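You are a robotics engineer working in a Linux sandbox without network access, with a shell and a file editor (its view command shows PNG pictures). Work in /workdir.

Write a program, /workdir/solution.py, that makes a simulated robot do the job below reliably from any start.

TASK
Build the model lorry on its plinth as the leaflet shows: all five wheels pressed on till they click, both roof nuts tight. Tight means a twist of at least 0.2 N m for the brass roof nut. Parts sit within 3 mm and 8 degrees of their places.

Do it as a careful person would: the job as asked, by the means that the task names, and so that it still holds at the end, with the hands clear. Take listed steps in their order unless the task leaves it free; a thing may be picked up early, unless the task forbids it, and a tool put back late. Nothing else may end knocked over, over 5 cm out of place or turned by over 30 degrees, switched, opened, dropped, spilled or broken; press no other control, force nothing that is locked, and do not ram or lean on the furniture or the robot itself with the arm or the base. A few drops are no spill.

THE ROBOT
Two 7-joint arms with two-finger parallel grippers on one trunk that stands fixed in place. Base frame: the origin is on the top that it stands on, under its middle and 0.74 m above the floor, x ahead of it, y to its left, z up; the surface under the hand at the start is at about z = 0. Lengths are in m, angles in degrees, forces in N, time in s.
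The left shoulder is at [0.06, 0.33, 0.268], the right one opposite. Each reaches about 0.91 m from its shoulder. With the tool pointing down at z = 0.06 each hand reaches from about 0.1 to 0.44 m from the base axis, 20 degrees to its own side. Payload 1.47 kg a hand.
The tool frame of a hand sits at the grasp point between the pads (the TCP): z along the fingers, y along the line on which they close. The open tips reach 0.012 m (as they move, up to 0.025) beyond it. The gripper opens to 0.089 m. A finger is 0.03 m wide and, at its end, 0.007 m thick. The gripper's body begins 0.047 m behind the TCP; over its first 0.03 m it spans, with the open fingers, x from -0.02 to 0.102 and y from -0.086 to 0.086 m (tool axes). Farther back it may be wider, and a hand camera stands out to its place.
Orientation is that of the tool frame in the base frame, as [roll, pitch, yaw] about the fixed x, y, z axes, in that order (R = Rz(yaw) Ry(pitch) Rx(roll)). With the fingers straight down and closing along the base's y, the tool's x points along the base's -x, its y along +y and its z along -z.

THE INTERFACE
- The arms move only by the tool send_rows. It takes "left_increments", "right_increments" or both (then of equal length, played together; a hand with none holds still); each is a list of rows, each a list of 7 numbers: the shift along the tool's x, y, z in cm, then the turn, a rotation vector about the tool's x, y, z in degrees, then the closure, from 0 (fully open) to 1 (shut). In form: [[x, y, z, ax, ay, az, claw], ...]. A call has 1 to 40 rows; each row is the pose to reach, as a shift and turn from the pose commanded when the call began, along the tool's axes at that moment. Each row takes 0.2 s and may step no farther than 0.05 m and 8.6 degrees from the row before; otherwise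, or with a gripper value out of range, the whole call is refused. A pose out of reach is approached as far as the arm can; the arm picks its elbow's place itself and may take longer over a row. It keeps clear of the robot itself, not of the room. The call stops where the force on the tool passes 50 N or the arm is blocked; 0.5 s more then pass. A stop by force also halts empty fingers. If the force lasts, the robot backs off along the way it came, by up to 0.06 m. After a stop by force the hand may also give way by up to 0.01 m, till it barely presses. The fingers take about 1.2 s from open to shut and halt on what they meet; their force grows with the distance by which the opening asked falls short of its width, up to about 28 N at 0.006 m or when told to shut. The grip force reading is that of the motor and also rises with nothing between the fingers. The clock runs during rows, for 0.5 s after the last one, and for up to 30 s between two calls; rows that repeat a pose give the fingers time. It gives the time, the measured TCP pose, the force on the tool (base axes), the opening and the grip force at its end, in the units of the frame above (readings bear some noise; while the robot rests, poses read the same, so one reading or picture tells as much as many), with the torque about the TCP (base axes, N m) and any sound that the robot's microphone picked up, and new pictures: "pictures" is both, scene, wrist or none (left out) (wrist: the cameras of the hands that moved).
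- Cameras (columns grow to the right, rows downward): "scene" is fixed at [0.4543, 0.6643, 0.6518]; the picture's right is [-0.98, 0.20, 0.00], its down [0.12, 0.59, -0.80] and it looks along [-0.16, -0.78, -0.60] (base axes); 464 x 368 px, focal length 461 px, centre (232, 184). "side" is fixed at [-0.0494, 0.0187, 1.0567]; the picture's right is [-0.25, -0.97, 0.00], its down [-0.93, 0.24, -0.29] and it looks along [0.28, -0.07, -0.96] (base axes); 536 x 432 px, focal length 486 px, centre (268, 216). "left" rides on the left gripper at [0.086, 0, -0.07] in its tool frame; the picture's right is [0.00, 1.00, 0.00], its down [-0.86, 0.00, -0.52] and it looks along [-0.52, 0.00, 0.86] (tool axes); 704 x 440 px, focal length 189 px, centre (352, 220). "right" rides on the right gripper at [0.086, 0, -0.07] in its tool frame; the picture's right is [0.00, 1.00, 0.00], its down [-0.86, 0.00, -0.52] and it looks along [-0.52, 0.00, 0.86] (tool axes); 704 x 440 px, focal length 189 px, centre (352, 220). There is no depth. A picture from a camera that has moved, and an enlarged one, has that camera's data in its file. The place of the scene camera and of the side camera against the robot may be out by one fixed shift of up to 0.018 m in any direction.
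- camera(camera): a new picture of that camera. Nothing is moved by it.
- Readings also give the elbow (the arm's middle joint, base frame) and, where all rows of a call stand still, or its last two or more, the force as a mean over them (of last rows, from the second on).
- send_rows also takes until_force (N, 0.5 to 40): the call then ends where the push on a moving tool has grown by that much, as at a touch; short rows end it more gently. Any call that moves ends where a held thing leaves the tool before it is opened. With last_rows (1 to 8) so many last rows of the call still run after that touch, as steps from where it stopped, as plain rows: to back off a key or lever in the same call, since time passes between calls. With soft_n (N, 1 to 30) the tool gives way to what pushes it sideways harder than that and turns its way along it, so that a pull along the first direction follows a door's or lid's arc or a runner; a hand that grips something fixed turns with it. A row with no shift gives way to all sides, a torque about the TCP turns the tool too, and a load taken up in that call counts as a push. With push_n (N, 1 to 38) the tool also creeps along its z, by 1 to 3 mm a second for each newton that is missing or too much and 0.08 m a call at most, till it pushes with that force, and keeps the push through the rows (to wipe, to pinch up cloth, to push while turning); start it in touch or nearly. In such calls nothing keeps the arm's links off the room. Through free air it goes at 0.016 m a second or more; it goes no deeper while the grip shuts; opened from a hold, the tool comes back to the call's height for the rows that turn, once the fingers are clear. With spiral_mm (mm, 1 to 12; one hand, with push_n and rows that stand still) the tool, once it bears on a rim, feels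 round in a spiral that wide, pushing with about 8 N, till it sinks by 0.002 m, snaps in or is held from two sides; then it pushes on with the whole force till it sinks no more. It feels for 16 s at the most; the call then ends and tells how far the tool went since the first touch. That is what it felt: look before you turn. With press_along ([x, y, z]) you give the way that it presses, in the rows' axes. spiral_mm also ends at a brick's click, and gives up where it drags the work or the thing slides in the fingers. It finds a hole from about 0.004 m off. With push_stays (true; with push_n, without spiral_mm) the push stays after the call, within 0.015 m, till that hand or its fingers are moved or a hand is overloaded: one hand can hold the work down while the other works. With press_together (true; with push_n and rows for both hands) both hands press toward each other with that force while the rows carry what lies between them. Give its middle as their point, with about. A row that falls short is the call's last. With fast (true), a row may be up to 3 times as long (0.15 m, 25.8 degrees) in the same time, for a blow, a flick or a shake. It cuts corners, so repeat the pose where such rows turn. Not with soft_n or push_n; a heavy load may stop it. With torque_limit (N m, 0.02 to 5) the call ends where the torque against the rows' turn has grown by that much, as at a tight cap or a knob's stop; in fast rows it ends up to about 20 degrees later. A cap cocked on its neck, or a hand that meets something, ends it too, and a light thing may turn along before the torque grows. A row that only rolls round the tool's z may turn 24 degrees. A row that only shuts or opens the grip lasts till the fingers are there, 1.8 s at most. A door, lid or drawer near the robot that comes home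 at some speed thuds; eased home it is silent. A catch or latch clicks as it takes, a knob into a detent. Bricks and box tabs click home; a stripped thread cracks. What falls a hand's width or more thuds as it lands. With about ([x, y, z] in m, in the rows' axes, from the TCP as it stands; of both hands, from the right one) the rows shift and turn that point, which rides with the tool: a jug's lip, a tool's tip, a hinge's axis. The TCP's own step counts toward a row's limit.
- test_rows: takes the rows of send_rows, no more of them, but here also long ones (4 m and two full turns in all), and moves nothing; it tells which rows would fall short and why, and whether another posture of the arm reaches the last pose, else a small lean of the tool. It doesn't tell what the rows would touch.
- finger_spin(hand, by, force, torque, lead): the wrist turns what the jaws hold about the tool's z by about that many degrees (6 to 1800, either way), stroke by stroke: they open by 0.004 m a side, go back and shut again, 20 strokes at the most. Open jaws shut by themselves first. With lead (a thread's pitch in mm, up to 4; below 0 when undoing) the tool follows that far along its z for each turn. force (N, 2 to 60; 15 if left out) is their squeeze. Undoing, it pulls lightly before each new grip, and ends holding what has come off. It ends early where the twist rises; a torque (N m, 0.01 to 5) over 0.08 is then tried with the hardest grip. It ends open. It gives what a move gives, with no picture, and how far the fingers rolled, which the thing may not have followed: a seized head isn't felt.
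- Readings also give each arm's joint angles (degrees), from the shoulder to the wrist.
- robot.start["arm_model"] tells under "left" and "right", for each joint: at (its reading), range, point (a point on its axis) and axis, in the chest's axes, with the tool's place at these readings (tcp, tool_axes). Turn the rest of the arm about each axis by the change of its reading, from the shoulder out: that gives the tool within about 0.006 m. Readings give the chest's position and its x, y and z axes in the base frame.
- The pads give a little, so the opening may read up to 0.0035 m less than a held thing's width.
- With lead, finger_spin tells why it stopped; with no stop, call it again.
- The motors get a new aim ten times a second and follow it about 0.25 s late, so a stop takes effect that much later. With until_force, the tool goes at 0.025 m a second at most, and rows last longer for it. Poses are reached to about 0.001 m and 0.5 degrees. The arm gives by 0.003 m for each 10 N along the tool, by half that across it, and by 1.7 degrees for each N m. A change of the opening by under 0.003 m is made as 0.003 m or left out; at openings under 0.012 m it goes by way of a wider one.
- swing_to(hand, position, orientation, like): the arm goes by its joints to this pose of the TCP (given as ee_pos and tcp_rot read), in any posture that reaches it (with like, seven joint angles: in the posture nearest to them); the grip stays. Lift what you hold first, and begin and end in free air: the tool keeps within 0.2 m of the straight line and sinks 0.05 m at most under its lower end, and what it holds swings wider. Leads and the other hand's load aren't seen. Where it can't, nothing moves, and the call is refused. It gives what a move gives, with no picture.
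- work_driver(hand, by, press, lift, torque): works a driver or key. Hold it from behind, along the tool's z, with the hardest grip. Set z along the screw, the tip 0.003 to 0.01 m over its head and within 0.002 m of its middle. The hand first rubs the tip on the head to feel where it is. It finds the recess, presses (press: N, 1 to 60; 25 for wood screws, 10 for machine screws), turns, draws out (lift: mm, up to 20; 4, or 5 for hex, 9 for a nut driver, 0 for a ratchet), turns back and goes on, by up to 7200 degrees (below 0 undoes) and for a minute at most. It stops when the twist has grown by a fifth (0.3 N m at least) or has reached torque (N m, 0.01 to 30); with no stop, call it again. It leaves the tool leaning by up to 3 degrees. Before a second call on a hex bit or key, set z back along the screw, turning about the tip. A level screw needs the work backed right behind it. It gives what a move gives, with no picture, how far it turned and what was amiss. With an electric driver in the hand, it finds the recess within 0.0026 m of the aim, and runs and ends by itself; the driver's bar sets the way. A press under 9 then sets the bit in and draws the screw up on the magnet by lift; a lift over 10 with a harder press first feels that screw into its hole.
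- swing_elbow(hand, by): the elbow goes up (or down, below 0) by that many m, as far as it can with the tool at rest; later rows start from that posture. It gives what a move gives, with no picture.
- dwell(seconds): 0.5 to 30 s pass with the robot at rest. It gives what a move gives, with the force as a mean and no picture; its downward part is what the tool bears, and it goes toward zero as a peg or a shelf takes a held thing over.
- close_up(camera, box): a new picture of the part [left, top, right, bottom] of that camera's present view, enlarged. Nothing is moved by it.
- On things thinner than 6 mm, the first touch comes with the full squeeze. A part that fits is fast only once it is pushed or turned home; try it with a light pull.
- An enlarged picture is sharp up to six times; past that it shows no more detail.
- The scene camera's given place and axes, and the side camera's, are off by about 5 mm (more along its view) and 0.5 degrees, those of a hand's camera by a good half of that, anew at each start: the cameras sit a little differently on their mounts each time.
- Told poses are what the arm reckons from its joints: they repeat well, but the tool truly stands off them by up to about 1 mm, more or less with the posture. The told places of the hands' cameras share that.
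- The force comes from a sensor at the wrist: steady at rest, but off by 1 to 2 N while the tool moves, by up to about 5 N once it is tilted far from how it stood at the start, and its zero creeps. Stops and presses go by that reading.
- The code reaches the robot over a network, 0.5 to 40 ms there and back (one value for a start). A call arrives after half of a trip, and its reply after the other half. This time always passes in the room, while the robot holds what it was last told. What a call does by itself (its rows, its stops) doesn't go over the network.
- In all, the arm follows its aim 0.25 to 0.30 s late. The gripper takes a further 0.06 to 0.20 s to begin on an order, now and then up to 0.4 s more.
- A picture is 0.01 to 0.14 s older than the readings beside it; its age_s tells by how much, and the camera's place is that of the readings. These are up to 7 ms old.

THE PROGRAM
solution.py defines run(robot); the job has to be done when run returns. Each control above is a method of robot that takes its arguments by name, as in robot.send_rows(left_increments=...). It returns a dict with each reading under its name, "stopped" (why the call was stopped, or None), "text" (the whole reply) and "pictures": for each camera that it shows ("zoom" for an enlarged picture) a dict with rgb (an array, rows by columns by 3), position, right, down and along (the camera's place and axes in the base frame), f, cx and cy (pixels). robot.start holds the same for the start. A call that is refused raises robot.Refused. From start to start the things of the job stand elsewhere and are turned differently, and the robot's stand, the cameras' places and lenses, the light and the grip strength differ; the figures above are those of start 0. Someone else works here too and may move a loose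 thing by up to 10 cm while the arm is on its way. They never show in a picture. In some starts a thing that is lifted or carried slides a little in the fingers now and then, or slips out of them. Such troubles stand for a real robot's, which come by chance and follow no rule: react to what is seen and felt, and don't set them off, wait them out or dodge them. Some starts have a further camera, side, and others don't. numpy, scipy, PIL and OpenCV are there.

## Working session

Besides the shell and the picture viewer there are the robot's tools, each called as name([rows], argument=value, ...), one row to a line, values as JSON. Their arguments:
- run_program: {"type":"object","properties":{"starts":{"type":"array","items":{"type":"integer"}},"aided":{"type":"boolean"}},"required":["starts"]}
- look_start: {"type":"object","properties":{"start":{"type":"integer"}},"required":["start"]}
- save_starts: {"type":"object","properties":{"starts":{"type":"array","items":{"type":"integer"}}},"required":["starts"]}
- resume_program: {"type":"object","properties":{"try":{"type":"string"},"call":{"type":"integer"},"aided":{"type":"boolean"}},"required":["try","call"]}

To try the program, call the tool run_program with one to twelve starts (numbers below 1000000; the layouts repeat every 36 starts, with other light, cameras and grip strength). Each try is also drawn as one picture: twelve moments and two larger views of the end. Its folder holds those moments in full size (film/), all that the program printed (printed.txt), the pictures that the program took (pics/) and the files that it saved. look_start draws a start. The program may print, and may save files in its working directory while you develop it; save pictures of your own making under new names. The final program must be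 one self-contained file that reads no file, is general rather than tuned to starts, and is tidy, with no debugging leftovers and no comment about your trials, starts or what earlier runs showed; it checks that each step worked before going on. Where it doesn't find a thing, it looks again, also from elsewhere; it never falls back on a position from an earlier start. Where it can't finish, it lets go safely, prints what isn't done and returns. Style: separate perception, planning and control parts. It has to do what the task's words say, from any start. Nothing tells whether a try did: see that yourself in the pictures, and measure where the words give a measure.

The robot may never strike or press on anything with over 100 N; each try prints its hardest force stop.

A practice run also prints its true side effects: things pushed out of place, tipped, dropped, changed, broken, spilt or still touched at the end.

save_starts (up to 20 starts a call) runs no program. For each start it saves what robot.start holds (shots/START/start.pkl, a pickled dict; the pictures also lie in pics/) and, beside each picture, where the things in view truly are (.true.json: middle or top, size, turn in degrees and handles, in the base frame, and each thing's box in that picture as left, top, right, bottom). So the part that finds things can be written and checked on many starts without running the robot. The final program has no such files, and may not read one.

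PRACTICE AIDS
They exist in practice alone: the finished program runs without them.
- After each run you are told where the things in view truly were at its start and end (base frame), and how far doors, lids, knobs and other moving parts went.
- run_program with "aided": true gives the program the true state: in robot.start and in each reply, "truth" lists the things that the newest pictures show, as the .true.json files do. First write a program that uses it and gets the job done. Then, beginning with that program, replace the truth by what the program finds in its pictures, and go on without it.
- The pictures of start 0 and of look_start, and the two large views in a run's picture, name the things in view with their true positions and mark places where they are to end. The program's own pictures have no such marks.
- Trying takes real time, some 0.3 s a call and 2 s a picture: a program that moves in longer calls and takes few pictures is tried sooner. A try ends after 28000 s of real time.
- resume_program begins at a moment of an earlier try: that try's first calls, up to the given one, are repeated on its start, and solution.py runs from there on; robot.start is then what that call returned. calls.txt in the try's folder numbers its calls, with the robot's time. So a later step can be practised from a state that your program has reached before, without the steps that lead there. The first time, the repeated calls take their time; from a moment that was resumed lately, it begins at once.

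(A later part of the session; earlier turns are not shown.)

View /workdir/runs/037_start94/film.png

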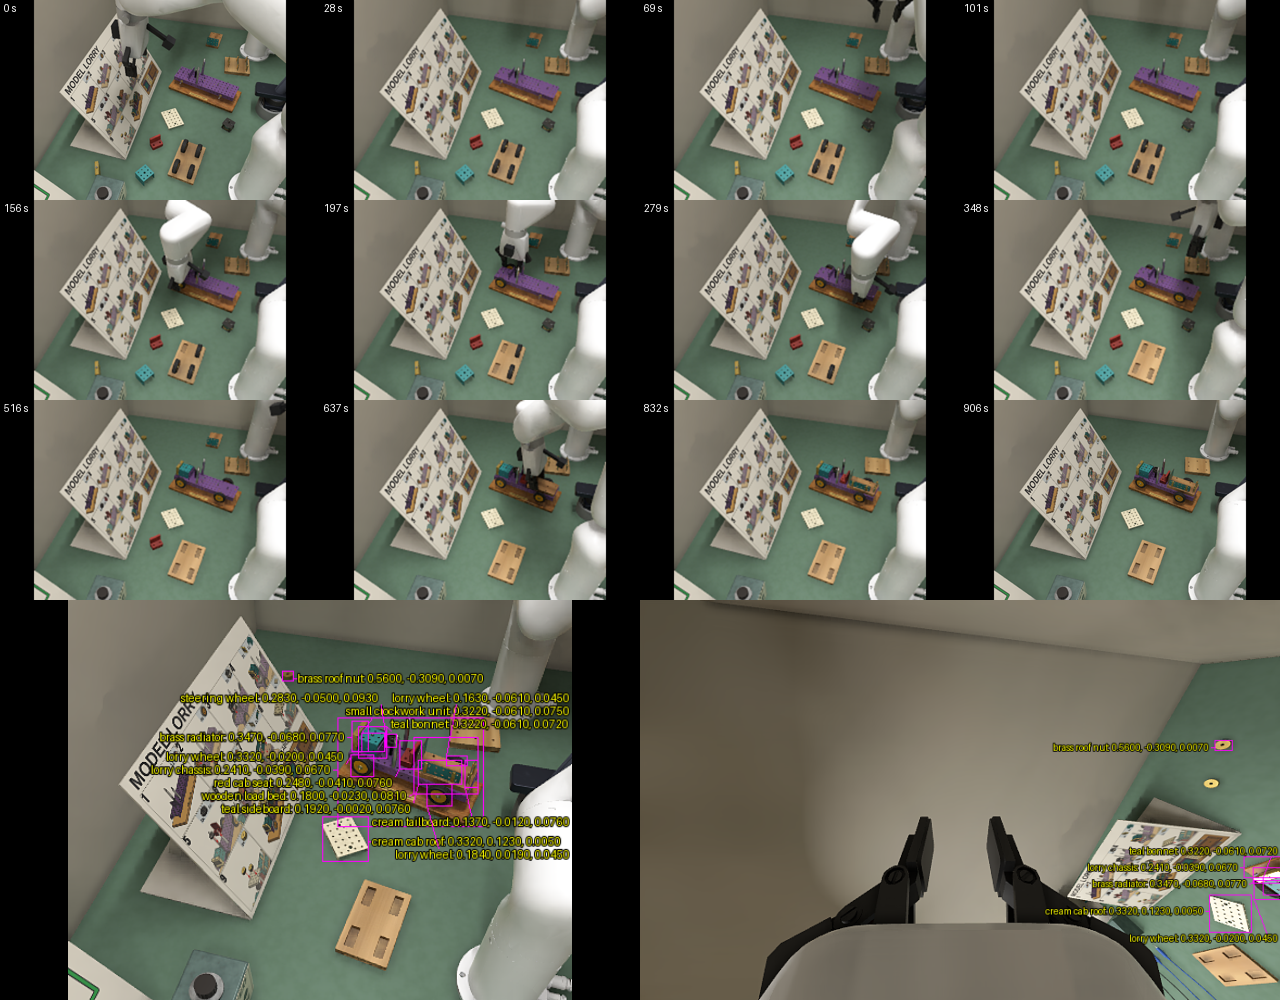

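```bash
cd /workdir && awk '$1>=500 && $1<=575' runs/037_start94/log.txt | cut -c1-230 | head -150
```

```text
500     grip 1.7 (1.5) 24.0
501   put left lean 30 [-55  -3   0 123 -19  83 -35] cost 1.12 ret 0.00 sweep 0
507     measure sideboard s 0.76 m 0.000 c 0.74 [ 0.2 -0.   0.2 -0.2  0.1  0. ] err [0.9 0.1 0.4]
507     measure chassis s 0.65 m 0.000 c 0.55 [-0.5 -0.4 -0.1 -0.2  0.1  0. ] err [-0.1  0.  -0.9]
507     measure load bed s 0.78 m 0.000 c 0.86 [-0.2  0.  -0.   0.   0.1  1.1] err [ 0.4  0.2 -0. ]
510     measure sideboard s 0.00 m 0.000 c 0.50 [-0.2  0.  -0.2  0.2 -0.1 -0. ] err [0.  0.3 0.1]
510     measure chassis s 0.59 m 0.185 c 0.29 [ 0.1  0.1 -0.1  0.1  0.  -0.1] err [-0.   0.1 -0.9]
510     measure load bed s 0.71 m 0.000 c 0.77 [-0.1  0.2  0.   0.1  0.   1.3] err [ 0.5  0.5 -0. ]
510 SETBACK the sideboard is not as it was in the hand
510   put left lean 30 [-83 -29   0 153  37  52  88] cost 1.98 ret 0.00 sweep 0
516     measure sideboard s 0.76 m 0.000 c 0.74 [ 0.   0.   0.1 -0.1  0.1  0.2] err [-0.5  0.7  1. ]
516     measure chassis s 0.69 m 0.000 c 0.60 [ 0.6 -0.2 -0.2 -0.1 -0.2 -0. ] err [ 0.6 -0.  -0.9]
516     measure load bed s 0.73 m 0.000 c 0.76 [-0.   0.  -0.1 -0.  -0.1  1.2] err [ 1.1  0.3 -0.5]
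519     measure sideboard s 0.69 m 0.000 c 0.90 [-0.   0.1 -0.  -0.1  0.1  0.1] err [-0.9  0.6  0.3]
519     measure chassis s 0.66 m 0.000 c 0.70 [-0.   0.4  0.3  0.3  0.   0.1] err [ 0.5  0.3 -0.7]
519     measure load bed s 0.70 m 0.000 c 0.91 [ 0.1 -0.  -0.1 -0.1 -0.1  1.1] err [ 1.1  0.4 -0.1]
519     out 16.8 aside 0.3 turn 0.5 F [ 0.2 -0.1  0.2] 
521     out 0.9 aside 0.7 turn 0.5 F [0.4 0.4 0.7] touch
524     measure chassis s 0.67 m 0.000 c 0.65 [ 0.1 -0.4  0.2 -0.2  0.2 -0.1] err [ 0.7 -0.  -0.5]
524     measure sideboard s 0.80 m 0.000 c 0.94 [-0.   0.2  0.5  0.3 -0.3  0. ] err [-0.5 -0.4  0.2]
524   released out 0.5 aside 0.5 turn 0.3
524 STEP 12 sideboard clock 725.1 real 1148
524   plan sideboard [  93. -212.   24.] to load bed w 1.5 tip [ 8.  0. 12.] total 4.26 left lean 30 [-123    9   45  112  163  -33   18] cost 2.14 ret 0.06 sweep 0
532     measure board rack s 0.70 m 0.000 c 0.88 [-0.7 -0.7 -0.5 -0.  -0.   0.3] 
532     measure sideboard s 0.76 m 0.000 c 0.93 [ 0.   0.4  0.3 -0.1  0.1  0. ] err [-0.7 -0.3 -0.5]
535     grip 1.7 (1.5) 24.3
536   put left lean 30 [-53  34  -8  84 163 -84 138] cost 1.44 ret 0.00 sweep 0
542     measure sideboard s 0.73 m 0.000 c 0.85 [ 0.5 -0.1  0.   0.  -0.   0.2] err [0.3 0.5 0.2]
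542     measure chassis s 0.64 m 0.000 c 0.56 [-1.1  0.  -0.2  0.3 -0.2 -0.3] err [-0.4 -0.1 -0.9]
542     measure load bed s 0.71 m 0.000 c 0.94 [ 0.2 -0.2 -0.1 -0.1  0.3  1.2] err [-0.4  0.4 -0.4]
545     measure sideboard s 0.62 m 0.000 c 0.69 [-0.3  0.2 -0.1 -0.2  0.1 -0.1] err [ 0.  -0.2 -0.4]
545     measure chassis s 0.49 m 0.201 c 0.19 [ 0.2 -0.3  0.   0.1  0.3  0.1] err [-0.2 -0.4 -0.9]
545 SETBACK the chassis is not where it was
550   identify 0.57 chassis [241. -38.  56.] [0. 0. 1.] |
550   put left lean 30 [-53  34  -9  84 163 -84 138] cost 2.52 ret 0.00 sweep 0
555     measure sideboard s 0.73 m 0.000 c 0.84 [ 0.3 -0.  -4.1  0.   0.1 -0.2] err [-0.   0.2 -2.8]
555     measure chassis s 0.67 m 0.000 c 0.56 [-0.8 -1.2 -0.1  0.2 -0.3 -0.3] err [-0.4 -0.3 -0.8]
555     measure load bed s 0.71 m 0.000 c 0.91 [ 0.2 -0.2 -0.1 -0.1  0.4  1.2] err [-0.4  0.2 -0.5]
558     measure sideboard s 0.63 m 0.000 c 0.75 [ 0.2 -0.1 -0.1  0.   0.1  0.1] err [ 1.   0.4 -2.4]
558     measure chassis s 0.49 m 0.213 c 0.19 [ 0.7 -0.1  0.1  0.1  0.1  0.1] err [ 0.3 -0.4 -0.7]
558 SETBACK the chassis is not where it was
560    ! swing_to stopped (left hand): the held thing left the tool; the commanded pose is now the measured one thud
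566   identify 0.6 chassis [241. -39.  56.] [0. 0. 1.] | 0.0 sideboard
568     measure sideboard s 0.19 m 0.000 c 0.77 [-0.6  0.4  0.1  0.1  1.8  0.2] 
569     measure sideboard s 0.24 m 0.000 c 0.96 [-0.6 -1.7  0.5 -2.2  1.9 -0.5] 
569 SETBACK no sideboard can be brought to its place
```

```bash
cd /workdir && cat src/c4_bench.py src/c2_search.py; cat exp/dev.py | head -150
```

```text
# How far a pose may be off what is known of it: shifts and turns.
LOOSE = np.array([4 * MM, 4 * MM, 0.6 * MM, 0.4 * DEG, 0.4 * DEG, 5 * DEG])
SEATED = np.array([1.5 * MM, 1.5 * MM, 2.5 * MM, 2 * DEG, 2 * DEG, 3 * DEG])
ASKEW = np.array([2 * MM, 2 * MM, 2.5 * MM, 8 * DEG, 8 * DEG, 8 * DEG])
PINNED = np.array([0.5 * MM, 0.5 * MM, 0.3 * MM, 0.2 * DEG, 0.2 * DEG, 0.8 * DEG])
GRIPPED = np.array([0.6 * MM, 0.3 * MM, 0.7 * MM, 0.4 * DEG, 0.5 * DEG, 0.4 * DEG])
SLIPPED = np.array([3 * MM, 0.4 * MM, 6 * MM, 1 * DEG, 12 * DEG, 1 * DEG])


class Bench:
    """All that is known of the kit and of the room."""

    def __init__(self):
        self.things = [Thing(kind) for kind in KIT]
        self.room = Room()
        self.chassis = self.all(CHASSIS)[0]
        for slot in SLOTS:
            self.things.append(Thing(slot.kind))
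            self.things[-1].put(slot.pose(), self.bearer(slot))

    def all(self, kind):
        return [thing for thing in self.things if thing.kind is kind]

    @property
    def lost(self):
        return [thing for thing in self.things if thing.mounting is None]

    @property
    def fallen(self):
        """The lost parts that may lie any way up."""
        return [thing for thing in self.lost if thing.last_seen is not None and thing.kind not in BASES]

    @property
    def placed(self):
        return [thing for thing in self.things if thing.root.mounting is not None]

    @property
    def standing(self):
        return [thing for thing in self.placed if thing.bearer is None]

    def bearer(self, place):
        return self.all(place.bearer)[0] if place.bearer else None

    def where(self, place, out=0.0):
        return self.bearer(place).pose @ place.pose(out) if place.bearer else place.pose(out)

    def goal(self, place, part, out=0.0):
        """A part's pose so far out of a place, turned as little as can be from how it is now."""
        return part.kind.nearest(self.where(place, out), part.pose)

    def misfit(self, place, part):
        """How far a part is out along the way into a place, how far off that way, and how far turned."""
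        goal = self.goal(place, part)
        way = unit(self.where(place, 1.0)[:3, 3] - goal[:3, 3])
        shift = part.pose[:3, 3] - goal[:3, 3]
        tilt = np.arccos(np.clip(goal[:3, 2] @ part.pose[:3, 2], -1, 1))
        return shift @ way, np.linalg.norm(np.cross(shift, way)), tilt if part.kind.turns > 2 else gap(goal, part.pose)[1]

    def occupant(self, place):
        """The part that sits in a place, or that waits there to be made fast."""
        for part in self.bearer(place).load:
            if part.kind is place.kind and part in self.placed:
                out, aside, turned = self.misfit(place, part)
                if -4 * MM < out < (2.8 + 2 * place.short) * MM and aside < 2.8 * MM and turned < (7 + 2.5 * place.short) * DEG:
                    return part
        return None

    @staticmethod
    @contextmanager
    def supposing(mountings):
        """Take some things to have other mountings for a while; with None, a thing is taken to be away."""
        kept = {thing: thing.mounting for thing in mountings}
        for thing in kept:
            thing.mounting = mountings[thing]
        yield
        for thing in kept:
            thing.mounting = kept[thing]

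    def level(self):
        for thing in self.standing:
            thing.pose = thing.kind.levelled(thing.pose)

    def drawn(self, without=()):
        return [(thing.kind.shape, thing.pose) for thing in self.placed if thing not in without]

    def surface(self, near, without=(), within=0.16):
        """Points all over the things round a point."""
        points = np.vstack([np.zeros((0, 3))] + [carry(where, shape.surface) for shape, where in self.drawn(without)
                                                 if np.linalg.norm(where[:3, 3] - near) < within + 2 * shape.radius])
        return points[np.linalg.norm(points - near, axis=1) < within]

    def _stage(self, view, thing):
        """Tell a view what may hide a thing and its load from it."""
        view.blockers = [(*view.hand, -1.5 * MM)] + [
            (shape, where, 0.5 * MM) for shape, where in self.drawn(thing.family)
            if np.linalg.norm(where[:3, 3] - thing.pose[:3, 3]) < 0.06 + shape.radius + thing.kind.shape.radius]

    def _accept(self, view, thing, fit, needed):
        """Take over a fitted pose if edges, silhouette and colour all bear it out."""
        missing, likeness = view.missing(thing.whole, fit.pose), view.likeness(thing.kind, fit.pose)
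        trace("measure", thing, fit, missing, likeness)
        mirrored = 0.3 if thing.kind is CHASSIS and fit.support > 0.5 else 0.02
        discoloured = likeness < 0.15 and fit.support < 0.7 and not thing.load
        if fit.support < needed or missing > 0.002 / thing.whole.radius + mirrored or discoloured:
            return False
        thing.pose = fit.pose
        return True

    def measure(self, view, thing, spread, needed=0.33):
        """Bring a thing's pose up to date from a view. Tells whether it was found near where it was taken to be."""
        self._stage(view, thing)
        shape, guess = thing.whole, thing.pose if thing.bearer else thing.kind.levelled(thing.pose)
        fit = follow(view, shape, guess, spread)
        fit.pose = settle_depth(view, shape, guess, fit.pose, spread)
        return self._accept(view, thing, fit, needed)

    def shows(self, view, thing):
        """Whether a view shows enough of a thing, if that is where it is taken to be, to tell."""
        self._stage(view, thing)
        return len(view.edges(thing.whole, thing.pose)[0]) > 50

    def measure_fitted(self, view, part):
        """Find a fitted part within the play of its pins."""
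        part.mounting = part.anchor
        self.measure(view, part, PINNED)

    def measure_held(self, view, part):
        """Find a part in the hand: as it was gripped, unless the view clearly shows that it has slid."""
        self._stage(view, part)
        shape, axes, gripped = part.whole, part.bearer.pose[:3, :3], part.bearer.pose @ part.anchor
        ways = [axes[:, 2], *([unit(Z - axes[2, 1] * axes[:, 1])] if axes[2, 2] > -0.9 else [])]
        starts = [shifted(gripped, slide * MM * way) for way in ways for slide in (-8, -4, 4, 8)]
        fit, *rivals = (fit_edges(view, shape, start, GRIPPED, 1.2 * MM, axes) for start in (gripped, *starts))
        if max(each.support for each in (fit, *rivals)) < 0.36:
            rivals.append(track(view, shape, gripped, SLIPPED, axes))
        best = max(rivals, key=lambda rival: rival.support)
        if best.support < fit.support + 0.05:
            return self._accept(view, part, fit, 0.3)
        if found := self._accept(view, part, best, 0.35):
            part.anchor = part.mounting
        return found

    def forget_moved(self, view):
        """Give up the poses of things where a wide view shows the bare table instead. Tells which."""
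        moved = []
        for thing in self.standing:
            core = view.core(thing.whole, thing.pose, 5 * MM)
            if np.count_nonzero(core & view.open_table) > max(0.015 * np.count_nonzero(core), 12):
                trace("forgot", thing.kind.name)
                thing.mark()
                thing.lose()
                moved.append(thing)
        return moved

    def _foreign(self, view):
        """The patches of a view that neither the table nor known things account for, each with what may hide more of it."""
        hidden = view.covered(self.drawn() + [view.hand], 3 * MM)
        return [(patch, hidden) for patch in find_patches(view, ~view.bare & ~hidden)]

    def _tinged(self, view, kind):
        """The same for patches of a kind's colours, also before things of other colours, that border on what is known."""
        alike = [thing for thing in self.placed if set(thing.kind.colours.split()) & set(kind.colours.split())]
        hidden = view.covered([(thing.kind.shape, thing.pose) for thing in alike] + [view.hand], 2 * MM)
        known = ndimage.binary_dilation(view.open_table | view.covered(self.drawn(), 0), iterations=4)
        return [(patch, hidden) for patch in find_patches(view, view.showing(kind) & ~hidden) if (patch & known).any()]

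    def _framed(self, view, patches, largest):
        """For those patches of a wide view that are not too large or too far off, points that frame them."""
        for patch, _ in patches:
            pixels = np.argwhere(patch)[:, ::-1]
            middle, size = (pixels.min(0) + pixels.max(0)) / 2, np.ptp(pixels, axis=0)
            spot = view.on_level(middle, 0.01)
            if size.max() * view.pixel_size(spot) < largest and unit(spot - view.camera[:3, 3])[2] < -0.55:
                yield view.camera[:3, 3] + view.rays(middle + np.outer([-1, 1], 0.62 * size + 5))

    def strangers(self, view):
        """Frames round what may be things not yet known."""
        return list(self._framed(view, self._foreign(view), 0.45))

    def signs(self, view, kind):
        """Frames round what may be a fallen part of a kind."""
        return list(self._framed(view, self._tinged(view, kind) + self._foreign(view), 2.8 * kind.shape.radius))

    def explains(self, view, point):
        """Whether a known thing covers the pixel of a point."""
        column, row = np.rint(view.project(point)).astype(int)
        return view.covered(self.drawn(), 2 * MM)[row, column]

    def identify(self, view):
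        """Give a pose to each lost thing that a close view clearly shows. One lost since the start is upright."""
        view.blockers = [(*view.hand, -1.5 * MM)]
        for patch, hidden in self._foreign(view):
            fits = {}
            for kind, thing in {thing.kind: thing for thing in self.lost}.items():
                if view.showing(kind)[patch].mean() > 0.15 and unit(view.rays(centroid(patch)))[2] < -0.5:
                    rests = kind.rests if thing in self.fallen else kind.rests[:1]
                    fits[thing] = recognise(view, patch, hidden, thing.whole, rests)
            trace("identify", fits)
            *_, second, first = sorted([0.3, 0, *(fit.support for fit in fits.values())])
            if first > 0.3 and (first > 0.55 or second <= max(0.3, 0.6 * first)):
                best = max(fits, key=lambda thing: fits[thing].support)
                best.put(fits[best].pose)

    def rummage(self, view, part):
        """Give a pose to a fallen part if a close view shows it, on or against whatever it may be."""
        view.blockers = [(*view.hand, -1.5 * MM)] + [(shape, where, 2 * MM) for shape, where in self.drawn()]
        ground = Ground(self.surface(view.on_level(view.size / 2, 0.02), within=0.25), view.camera[:3, 3])
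        for patch, hidden in self._tinged(view, part.kind) + self._foreign(view):
            area = patch.sum() * view.pixel_size(view.on_level(centroid(patch), 0.02)) ** 2
            if 0.2 < area / part.kind.shape.radius**2 < 4.5 and view.showing(part.kind)[patch].mean() > 0.25:
                fit = recognise_askew(view, patch, hidden, part.kind, ground)
                trace("identify", {part: fit})
                if fit.support > (0.45 if self.room.was_bare(carry(fit.pose, part.kind.shape.middle)) else 0.66):
                    return part.put(fit.pose)

    def map_room(self, view):
        self.room.carve(view, view.open_table | view.covered(self.drawn(), 5 * MM) & ~view.covered([view.hand], 0))
        for thing in self.standing:
            self.room.clear(thing.corners, 0.025)


def trace(*details):
    pass


ON_TABLE = np.array([5 * MM, 5 * MM, 0.5 * MM, 0.1 * DEG, 0.1 * DEG, 8 * DEG])
ON_THINGS = np.array([4 * MM, 4 * MM, 2 * MM, 10 * DEG, 10 * DEG, 10 * DEG])


def find_patches(view, solid):
    """The whole patches that some pixels of a view make up, less thin cords."""
    scale = view.pixel_size(view.on_level(view.size / 2, 0))
    brush = cv2.getStructuringElement(cv2.MORPH_ELLIPSE, (1 + 2 * int(np.clip(3.2 * MM / scale, 2, 12)),) * 2)
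    holes, _ = ndimage.label(~solid)
    solid = solid | (np.bincount(holes.ravel()) * scale**2 < (9 * MM) ** 2)[holes]
    labels, count = ndimage.label(cv2.morphologyEx(solid.astype(np.uint8), cv2.MORPH_OPEN, brush))
    cut = np.r_[labels[0], labels[-1], labels[:, 0], labels[:, -1]]
    patches = [ndimage.binary_fill_holes(labels == label) for label in range(1, count + 1) if label not in cut]
    return [patch for patch in patches if patch.sum() * view.pixel_size(view.on_level(centroid(patch), 0)) ** 2 > (11 * MM) ** 2]


def centroid(mask):
    moments = cv2.moments(mask.astype(np.uint8))
    return np.array([moments["m10"], moments["m01"]]) / max(moments["m00"], 1)


def overlap(first, second):
    return np.count_nonzero(first & second) / max(np.count_nonzero(first | second), 1)


class Ground:
    """The table with some things on it, as the heights on which a part that an eye sees may have come to lie."""

    CELL = 4 * MM

    def __init__(self, points, eye):
        self.eye = eye
        self.corner = points[:, :2].min(0, initial=1) - 3 * self.CELL
        cells = np.rint((points[:, :2] - self.corner) / self.CELL).astype(int)
        heights = np.zeros(cells.max(0, initial=0) + 4)
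        np.maximum.at(heights, tuple(cells.T), points[:, 2])
        self.heights = ndimage.grey_erosion(ndimage.grey_closing(heights, 2), 3)

    def lodge(self, shape, where):
        """A pose slid along the line of sight, up from the table, till nothing of the shape is in the ground."""
        points = carry(where, shape.surface[::1 + len(shape.surface) // 150])
        sight = self.eye - carry(where, shape.middle)
        slides = (np.arange(70)[:, None] * 1.5 * MM - carry(where, shape.corners)[:, 2].min()) * sight / sight[2]
        x, y, z = np.moveaxis(points + slides[:, None], -1, 0)
        under = ndimage.map_coordinates(self.heights, (np.array([x, y]) - self.corner[:, None, None]) / self.CELL, order=0)
        return shifted(where, slides[(z > under - MM).all(1).argmax()])


def match_outline(view, patch, hidden, shape, rest, yaws, ground=None, shrink=3):
    """The places and turns at which a shape, resting in a given way, covers a patch best, each with how well."""
    small, seen = patch[::shrink, ::shrink], ~hidden[::shrink, ::shrink]
    middle, aim = carry(rest, shape.middle), centroid(patch)
    poses, scores = [], []
    for yaw in np.linspace(0, 2 * np.pi, yaws, endpoint=False):
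        where = pose(view.on_level(aim, middle[2]), turn(Z, yaw)) @ pose(-middle) @ rest
        where = ground.lodge(shape, where) if ground else where
        drawn, level = view.silhouette(shape, where, shrink) & seen, carry(where, shape.middle)[2]
        if not (ground or 0.3 < drawn.sum() / max(small.sum(), 1) < 3):
            return []
        poses.append(shifted(where, (1.4 if ground else 1) * np.subtract(*view.on_level([aim, centroid(drawn) * shrink], level))))
        scores.append(overlap(view.silhouette(shape, poses[-1], shrink) & seen, small))
    scores = np.array(scores)
    peaks = (scores >= ndimage.maximum_filter1d(scores, max(yaws // 8, 3), mode="wrap")) & (scores > 0.55)
    return [Fit(poses[index], scores[index]) for index in np.argsort(-scores) if peaks[index]][:4]


def recognise(view, patch, hidden, shape, rests):
    """The pose on the table at which a shape explains a patch best, scored by its edges and by its silhouette."""
    def judge(guess, enough):
        fit = track(view, shape, guess, ON_TABLE, reach=max(4 * MM, 0.06 * shape.radius), enough=enough)
        fit.pose = slid(guess, fit.pose)
        drawn = view.silhouette(shape, fit.pose)
        shown = drawn.any() and np.mean(hidden[drawn]) < 0.25
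        return Fit(fit.pose, shown * fit.support * overlap(drawn & ~hidden, patch) ** 2)

    yaws = int(np.clip(shape.radius / MM, 24, 90))
    fits = [judge(guess.pose, 0) for rest in rests for guess in match_outline(view, patch, hidden, shape, rest, yaws)]
    fits += [judge(fit.pose, 0.7) for fit in fits if fit.support > 0.25 and shape.radius > 0.06]
    return max(fits, key=lambda fit: fit.support, default=Fit(np.eye(4), 0.0))


def recognise_askew(view, patch, hidden, kind, ground):
    """The same for a part in any attitude, lying on or against other things."""
    def judge(guess, enough):
        fit = track(view, kind.shape, ground.lodge(kind.shape, guess), ON_THINGS, reach=4 * MM, enough=enough)
        where = ground.lodge(kind.shape, fit.pose)
        cover = overlap(view.silhouette(kind.shape, where) & ~hidden, patch)
        sound = view.missing(kind.shape, where) < 0.06 and view.likeness(kind, where) > 0.3
        return Fit(where, sound * fit.support * min(fit.count / 80, 1) * min(cover / 0.8, 1))

    def best(fits, count):
        return sorted(fits, key=lambda fit: -fit.support)[:count]

    guesses = [guess for rest in kind.attitudes for guess in match_outline(view, patch, hidden, kind.shape, rest, 20, ground)]
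    fits = best([judge(guess.pose, 0) for guess in best(guesses, 40)], 4)
    return best([Fit(np.eye(4), 0.0), *fits, *(judge(fit.pose, 0.75) for fit in fits if fit.support > 0.25)], 1)[0]


import pickle, time, os, glob
np.set_printoptions(precision=2, suppress=True, linewidth=170)
VIEWS, STATES, LOG, CALLS = [], {}, open('log.txt', 'w'), [0]
RESUME = None
def say(*a):
    print(CALLS[0], *a, file=LOG, flush=True)
_view0 = Arm._view
def _logged(self, picture):
    v = _view0(self, picture)
    with open('views.pkl', 'ab') as f:
        pickle.dump(dict(clock=self.reading['clock'], side=self.side, tool=self.tool, opening=self.opening, mount=self.mount, call=CALLS[0],
                      f=v.focal, centre=v.centre, sum=int(picture['rgb'][::7, ::7].sum()), posture=self.posture, state=snapshot(B[0], False) if B else None), f)
    return v
Arm._view = _logged
B = []
def snapshot(b, full=True):
    T = b.bench.things + [a.palm for a in sorted(b.arms, key=lambda a: a.side)]
    ix = lambda t: T.index(t) if t else None
    d = dict(things=[(t.mounting, ix(t.bearer)) for t in T], fitted={LEAFLET.index(s): T.index(t) for s, t in b.fitted.items()})
    if full:
        d.update(plain=b.bench.room.plain, heights=b.bench.room.heights.astype(np.float16), first=b.arms[0].side, site=b.site, lore=[(t.last_seen, [(m, ix(x)) for m, x in t.haunts]) for t in T],
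                 arms={a.side: dict(reading={k: v for k, v in a.reading.items() if k not in ('pictures', 'truth')}, aim=a.aim, claw=a.claw, mount=a.mount, calibrated=a.calibrated) for a in b.arms},
                 more={a.side: (a.stand and (a.stand.tool, a.stand.hover, a.stand.gate, a.stand.above, a.stand.cost, a.stand.sweep), a.grasp and (a.grasp.tool, a.grasp.width, a.grasp.flaw)) for a in b.arms})
    return d
def restore(b, d):
    T = b.bench.things + [a.palm for a in sorted(b.arms, key=lambda a: a.side)]
    for t, (m, i) in zip(T, d['things']): t.put(m, None if i is None else T[i])
    b.fitted.update({LEAFLET[s]: T[t] for s, t in d['fitted'].items()})
    if 'heights' in d:
        b.bench.room.heights = d['heights'].astype(float); b.bench.room.plain = d.get('plain', d['heights'] == 0); b.bench.room.settle(); b.site = d.get('site')
        for a in b.arms: a.__dict__.update(d['arms'][a.side])
        for t, (seen, haunts) in zip(T, d.get('lore', [])): t.last_seen, t.haunts = seen, [(m, None if i is None else T[i]) for m, i in haunts]
        for a in b.arms if 'more' in d else []:
            s, g = d['more'][a.side]; a.stand, a.grasp = s and Stand(a, *s), g and Grasp(*g)
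        b.arms.sort(key=lambda a: a.side != d['first'])
def keep(b, key=None):
    STATES[key or CALLS[0]] = snapshot(b); pickle.dump(STATES, open('states.pkl', 'wb'))
def tw(t): return np.r_[t[:3] / MM, t[3:] / DEG].round(1)
TRUTH = [None]
def versus(kind, where):
    m = carry(where, kind.shape.middle); T = TRUTH[0] or []
    T = T['things'] if isinstance(T, dict) else T
    t = min(T, key=lambda t: np.linalg.norm(t['centre'] - m), default=None)
    return 'err %s' % ((m - t['centre']) / MM).round(1) if t and np.linalg.norm(t['centre'] - m) < .012 else ''
def told(s): return '%s lean %.0f %s cost %.2f ret %.2f sweep %.0f' % (s.arm.side, np.arccos(min(1, -s.tool[2, 2])) / DEG, (s.above / DEG).round().astype(int), s.cost, np.hypot(*(s.gate - s.tool)[:2, 3]), s.sweep / DEG)
def mis(bench, place, part): return 'out %.1f aside %.1f turn %.1f' % tuple(np.array(bench.misfit(place, part)) / [MM, MM, DEG])
def trace(tag, *a):
    if tag == 'measure': say('    measure', a[0].kind.name, 's %.2f m %.3f c %.2f' % (a[1].support, a[2], a[3]), tw(np.r_[a[1].pose[:3, 3] - a[0].pose[:3, 3], to_twist(a[1].pose @ inverse(a[0].pose))[3:]]), versus(a[0].kind, a[1].pose))
    elif tag == 'identify':
        r = sorted(((round(float(f.support), 2), t.kind.name, (f.pose[:3, 3] / MM).round(), f.pose[2, :3].round(1)) for t, f in a[0].items()), key=lambda x: -x[0])[:2]
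        if r and r[0][0] > .2: say('  identify', *r[0], '|', *r[1][:2] if len(r) > 1 else '')
    elif tag == 'mount': say('mount', tw(to_twist(inverse(CAMERA) @ a[0].pose)), round(a[0].support, 2))
    elif tag == 'plan':
        m = a[0]; say('  plan', m.part.kind.name, (m.part.middle / MM).round(), 'to', m.place.bearer.name if m.place.bearer else 'TABLE %s' % np.round(m.place.spot), 'w %.1f' % (m.grasp.width / MM), 'tip', (carry(m.grasp.tool, tip_reach(m.grasp.width) * Z) / MM).round(), 'total %.2f' % m.cost, told(m.stand))
    elif tag == 'put': say('  put', told(a[0]))
    elif tag == 'grip': say('    grip %.1f (%.1f)' % (a[0].opening / MM, a[1] / MM), a[0].reading[a[0].side + '_gripper_force'])
    elif tag == 'out': say('   ', mis(B[0].bench, a[1], a[0].held), 'F', a[0].force, 'touch' if a[0].reading['stopped'] else '')
    elif tag == 'released': say('  released', mis(*a))
    elif tag == 'squeezed': say('  squeezed %.1f' % (a[0].opening / MM), a[1], a[0].force)
    elif tag == 'pressed': say('  pressed', a[1], '%.1f' % a[2])
    elif tag == 'stroke': say('  stroke %.0f z %.1f w %.1f' % (a[1], a[0].tool[2, 3] / MM, a[0].opening / MM), a[0].force, a[0].reading[a[0].side + '_ft_torque'], (a[0].posture / DEG).round())
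    elif tag == 'step':
        say('STEP', LEAFLET.index(a[1]), a[1].kind.name, 'clock', a[0].arms[0].reading['clock'], 'real %.0f' % (time.time() - T0)); keep(a[0])
    elif tag == 'setback': say('SETBACK', a[1]); keep(a[0])
    else: say(' ', tag, *a)
T0 = time.time()
class Counted:
    def __init__(self, robot, start): self._r = robot; self.start = start; self.Refused = robot.Refused
    def __getattr__(self, name):
        def call(**k):
            try: r = getattr(self._r, name)(**k)
            except self.Refused as e:
                say('   REFUSED', name, np.round(k.get('like', 0)), str(e)[:300]); raise
            CALLS[0] += 1
            if r.get('truth'): TRUTH[0] = r['truth']
            if name == 'test_rows' and 'short by' in r['text']: say('   ?', r['text'][:260])
            if r.get('heard') or (r.get('stopped') and ('until_force' not in k or 'asked' not in r['stopped'])): say('   !', name, str(r.get('stopped'))[:110], r.get('heard'))
            return r
        return call
def run(robot):
    import traceback
    start = robot.start
    if RESUME:
        folder, call = RESUME; CALLS[0] = call
        start = pickle.load(open(glob.glob(f'/workdir/runs/{folder}/**/first.pkl', recursive=True)[0], 'rb'))
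    pickle.dump(start, open('first.pkl', 'wb'))
    b = Builder(Counted(robot, start)); B.append(b)
    if RESUME: restore(b, pickle.load(open(glob.glob(f'/workdir/runs/{folder}/**/states.pkl', recursive=True)[0], 'rb'))[call])
    try: (main if 'main' in globals() else Builder.build)(b)
    except Exception:
        say(traceback.format_exc()); print(traceback.format_exc()[-300:])
    keep(b, 'end')
    say('END real %.0f cpu %.0f' % (time.time() - T0, time.process_time()), 'fitted', len(b.fitted))
```

```bash
cd /workdir && grep -v "^[0-9]* *measure" runs/037_start96/log.txt | cut -c1-200 | tail -50; awk '$1>=569' runs/037_start94/log.txt | cut -c1-200 | head -40
```

```text
29   identify 0.72 board rack [ 223. -288.    0.] [0. 0. 1.] |
40   forgot load bed
43   identify 0.57 load bed [ 366. -371.    0.] [0. 0. 1.] |
45 STEP 0 wheel clock 47.8 real 95
45   plan wheel [118. 147.  25.] to chassis w 43.3 tip [ 0. -8.  8.] total 1.36 right lean 0 [ 82   3   0 116   0  61  85] cost 0.79 ret 0.00 sweep 0
57     grip 43.5 (43.3) 26.0
58   put right lean 0 [ 50 -13   0 134   0  59 -28] cost 0.22 ret 0.00 sweep 0
69     out 9.5 aside 0.2 turn 0.3 F [0.3 0.1 0.1] 
71     out 5.5 aside 0.4 turn 0.2 F [ 0.3  0.1 -0.5] 
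74   released out 5.0 aside 0.8 turn 0.2
74   put right lean 21 [  54   -1    0  119   -8   81 -111] cost 0.03 ret 0.00 sweep 0
85    ! send_rows None snap
86   squeezed 54.7 1 [ 0.4 -1.2  0.9]
89   released out 0.0 aside 0.5 turn 0.2
89 STEP 1 wheel clock 120.5 real 205
89   plan wheel rack [ 96. 187.   6.] to TABLE [123. 160.   0.] w 80.0 tip [4. 0. 6.] total 2.49 left lean 15 [ -10  -36  -49  145  163  -73 -131] cost 1.66 ret 0.00 sweep 0
95    REFUSED swing_to [  10.  -36.   49.  145. -163.  -73.  131.] it found no way there; nothing moved
96    REFUSED swing_to [  10.  -36.   49.  145. -163.  -73.  131.] it found no way there; nothing moved
97    REFUSED swing_to [  10.  -36.   49.  145. -163.  -73.  131.] it found no way there; nothing moved
98    REFUSED swing_to [  10.  -36.   49.  145. -163.  -73.  131.] it found no way there; nothing moved
99    REFUSED swing_to [  10.  -36.   49.  145. -163.  -73.  131.] it found no way there; nothing moved
99 SETBACK no way for the left arm
99   plan wheel [ 71. 150.  26.] to chassis w 43.3 tip [ 0. -4. -7.] total 2.88 left lean 30 [-51 -46   0 158 -22  89 136] cost 1.84 ret 0.00 sweep 0
109     grip 44.2 (43.3) 25.4
110   put left lean 30 [ -72   34    0   72   15   99 -150] cost 0.47 ret 0.00 sweep 0
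111    REFUSED swing_to [ 72.  34.  -0.  72. -15.  99. 150.] it found no way there; nothing moved
122     out 8.7 aside 0.4 turn 0.3 F [-1.3 -0.3 -1.3] 
124     out 5.0 aside 0.2 turn 0.2 F [-1.4 -0.3 -1. ] 
127   released out 5.1 aside 0.1 turn 0.6
127   put left lean 21 [-68  21   0  91  12  85 -58] cost 0.03 ret 0.00 sweep 0
138    ! send_rows None snap
139   squeezed 54.7 1 [-0.9  0.5 -0.1]
142   released out 0.0 aside 0.7 turn 0.4
142 STEP 2 wheel clock 231.5 real 418
142   plan wheel [121. 224.  26.] to chassis w 43.3 tip [ 0. -8. 14.] total 3.65 right lean 30 [64 19  0 98 28 78 57] cost 1.70 ret 0.06 sweep 0
155     grip 43.5 (43.3) 26.8
156   put right lean 30 [ 74   7   0 111  -2  92  -3] cost 1.12 ret 0.00 sweep 0
167     out 8.2 aside 0.6 turn 0.7 F [ 1.4  0.  -0.5] 
169     out 5.9 aside 0.3 turn 0.4 F [ 0.2  0.1 -0.7] 
172   released out 5.8 aside 0.6 turn 10.6
172   put right lean 21 [ 73  -8   0 126  -1  82  87] cost 0.03 ret 0.00 sweep 0
183    ! send_rows None snap
184   squeezed 54.4 1 [-0.3 -0.5  2.9]
187   released out 0.0 aside 0.2 turn 0.0
187 STEP 3 wheel clock 300.1 real 527
187 SETBACK no wheel can be brought to its place
187 SETBACK no wheel can be brought to its place
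187 SETBACK no wheel can be brought to its place
187 SETBACK no wheel can be brought to its place
190 END real 652 cpu 195 fitted 3
569     measure sideboard s 0.24 m 0.000 c 0.96 [-0.6 -1.7  0.5 -2.2  1.9 -0.5] 
569 SETBACK no sideboard can be brought to its place
580     measure sideboard s 0.08 m 0.219 c 0.58 [ 1.  -0.3 -1.  -0.7  0.2  0.2] 
581     measure sideboard s 0.09 m 0.344 c 0.38 [-0.1 -0.5  0.2 -2.1  1.9  0.1] 
583   identify 0.46 sideboard [323. 876.  19.] [ 0.4 -0.9 -0.1] |
583   identify 0.43 sideboard [323. 876.  19.] [ 0.4 -0.9 -0.1] |
586     measure sideboard s 0.00 m 0.000 c 0.50 [0. 0. 0. 0. 0. 0.] 
587     measure sideboard s 0.14 m 0.161 c 0.36 [ 0.2  0.2 -0.4  0.8  0.8  1.7] 
594     measure sideboard s 0.04 m 0.416 c 0.50 [-0.5  0.5  0.4 -0.3  3.5 -0.6] 
597     measure sideboard s 0.10 m 0.164 c 0.46 [ 0.6 -0.3 -0.1  1.4 -4.  -0.3] 
598     measure sideboard s 0.44 m 0.011 c 0.60 [-0.  -2.7 -0.8  1.2 -1.5 -0.1] 
604     measure sideboard s 0.04 m 0.569 c 0.42 [ 0.3  0.2 -0.1 -1.1 -1.6  0.8] 
605     measure sideboard s 0.15 m 0.000 c 0.97 [ 0.5  1.5  0.4  3.5 -1.1 -0.7] 
611     measure sideboard s 0.18 m 0.000 c 0.95 [-0.5 -0.7  0.  -4.6 -0.9  2.3] 
612     measure sideboard s 0.04 m 0.000 c 0.97 [ 0.3 -0.2  0.2 -1.5  0.1  0.1] 
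615     measure sideboard s 0.17 m 0.000 c 0.94 [ -0.5   0.1   0.6   2.  -12.5  -0.2] 
616     measure sideboard s 0.19 m 0.000 c 0.97 [ 3.7 -1.2 -0.7 -5.3  0.8 -1.3] 
619     measure sideboard s 0.03 m 0.000 c 0.43 [ 0.2  1.3  0.   5.1  0.9 -0.7] 
620     measure sideboard s 0.06 m 0.000 c 0.98 [ 0.   1.   0.7  4.5 -1.7 -0.4] 
624     measure sideboard s 0.04 m 0.000 c 0.97 [ 0.4  0.7  0.2  0.2  0.6 -0.1] 
628     measure sideboard s 0.20 m 0.000 c 0.79 [ 2.  -1.2 -2.1  1.5 -1.7 -0.8] 
629     measure sideboard s 0.13 m 0.000 c 0.96 [ 0.1 -0.3 -0.2 -3.4 -1.8 -0. ] 
632     measure sideboard s 0.10 m 0.215 c 0.60 [ 0.9 -0.  -0.5  0.5 -5.4 -0.1] 
633     measure sideboard s 0.21 m 0.000 c 0.89 [-1.  -1.6  1.2 11.7 -4.2 -0.2] 
636     measure sideboard s 0.19 m 0.003 c 0.92 [ 0.2 -0.4  0.2  0.6 -2.1 -0. ] 
637     measure sideboard s 0.30 m 0.000 c 0.82 [-0.2 -4.   0.4  1.8 -0.9 -0.9] 
642     measure sideboard s 0.18 m 0.000 c 0.94 [ -0.4   1.3   0.6   2.  -13.1  -0.3] 
643     measure sideboard s 0.04 m 0.000 c 0.91 [0.2 0.5 0.  4.  2.9 0.1] 
644   identify 0.38 sideboard [318. 420.  18.] [ 0.4 -0.9  0.1] |
644   identify 0.45 sideboard [318. 460.  19.] [ 0.5 -0.9  0.1] |
644 SETBACK no sideboard can be brought to its place
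644 SETBACK no sideboard can be brought to its place
644 SETBACK no sideboard can be brought to its place
646 END real 1455 cpu 225 fitted 12
```

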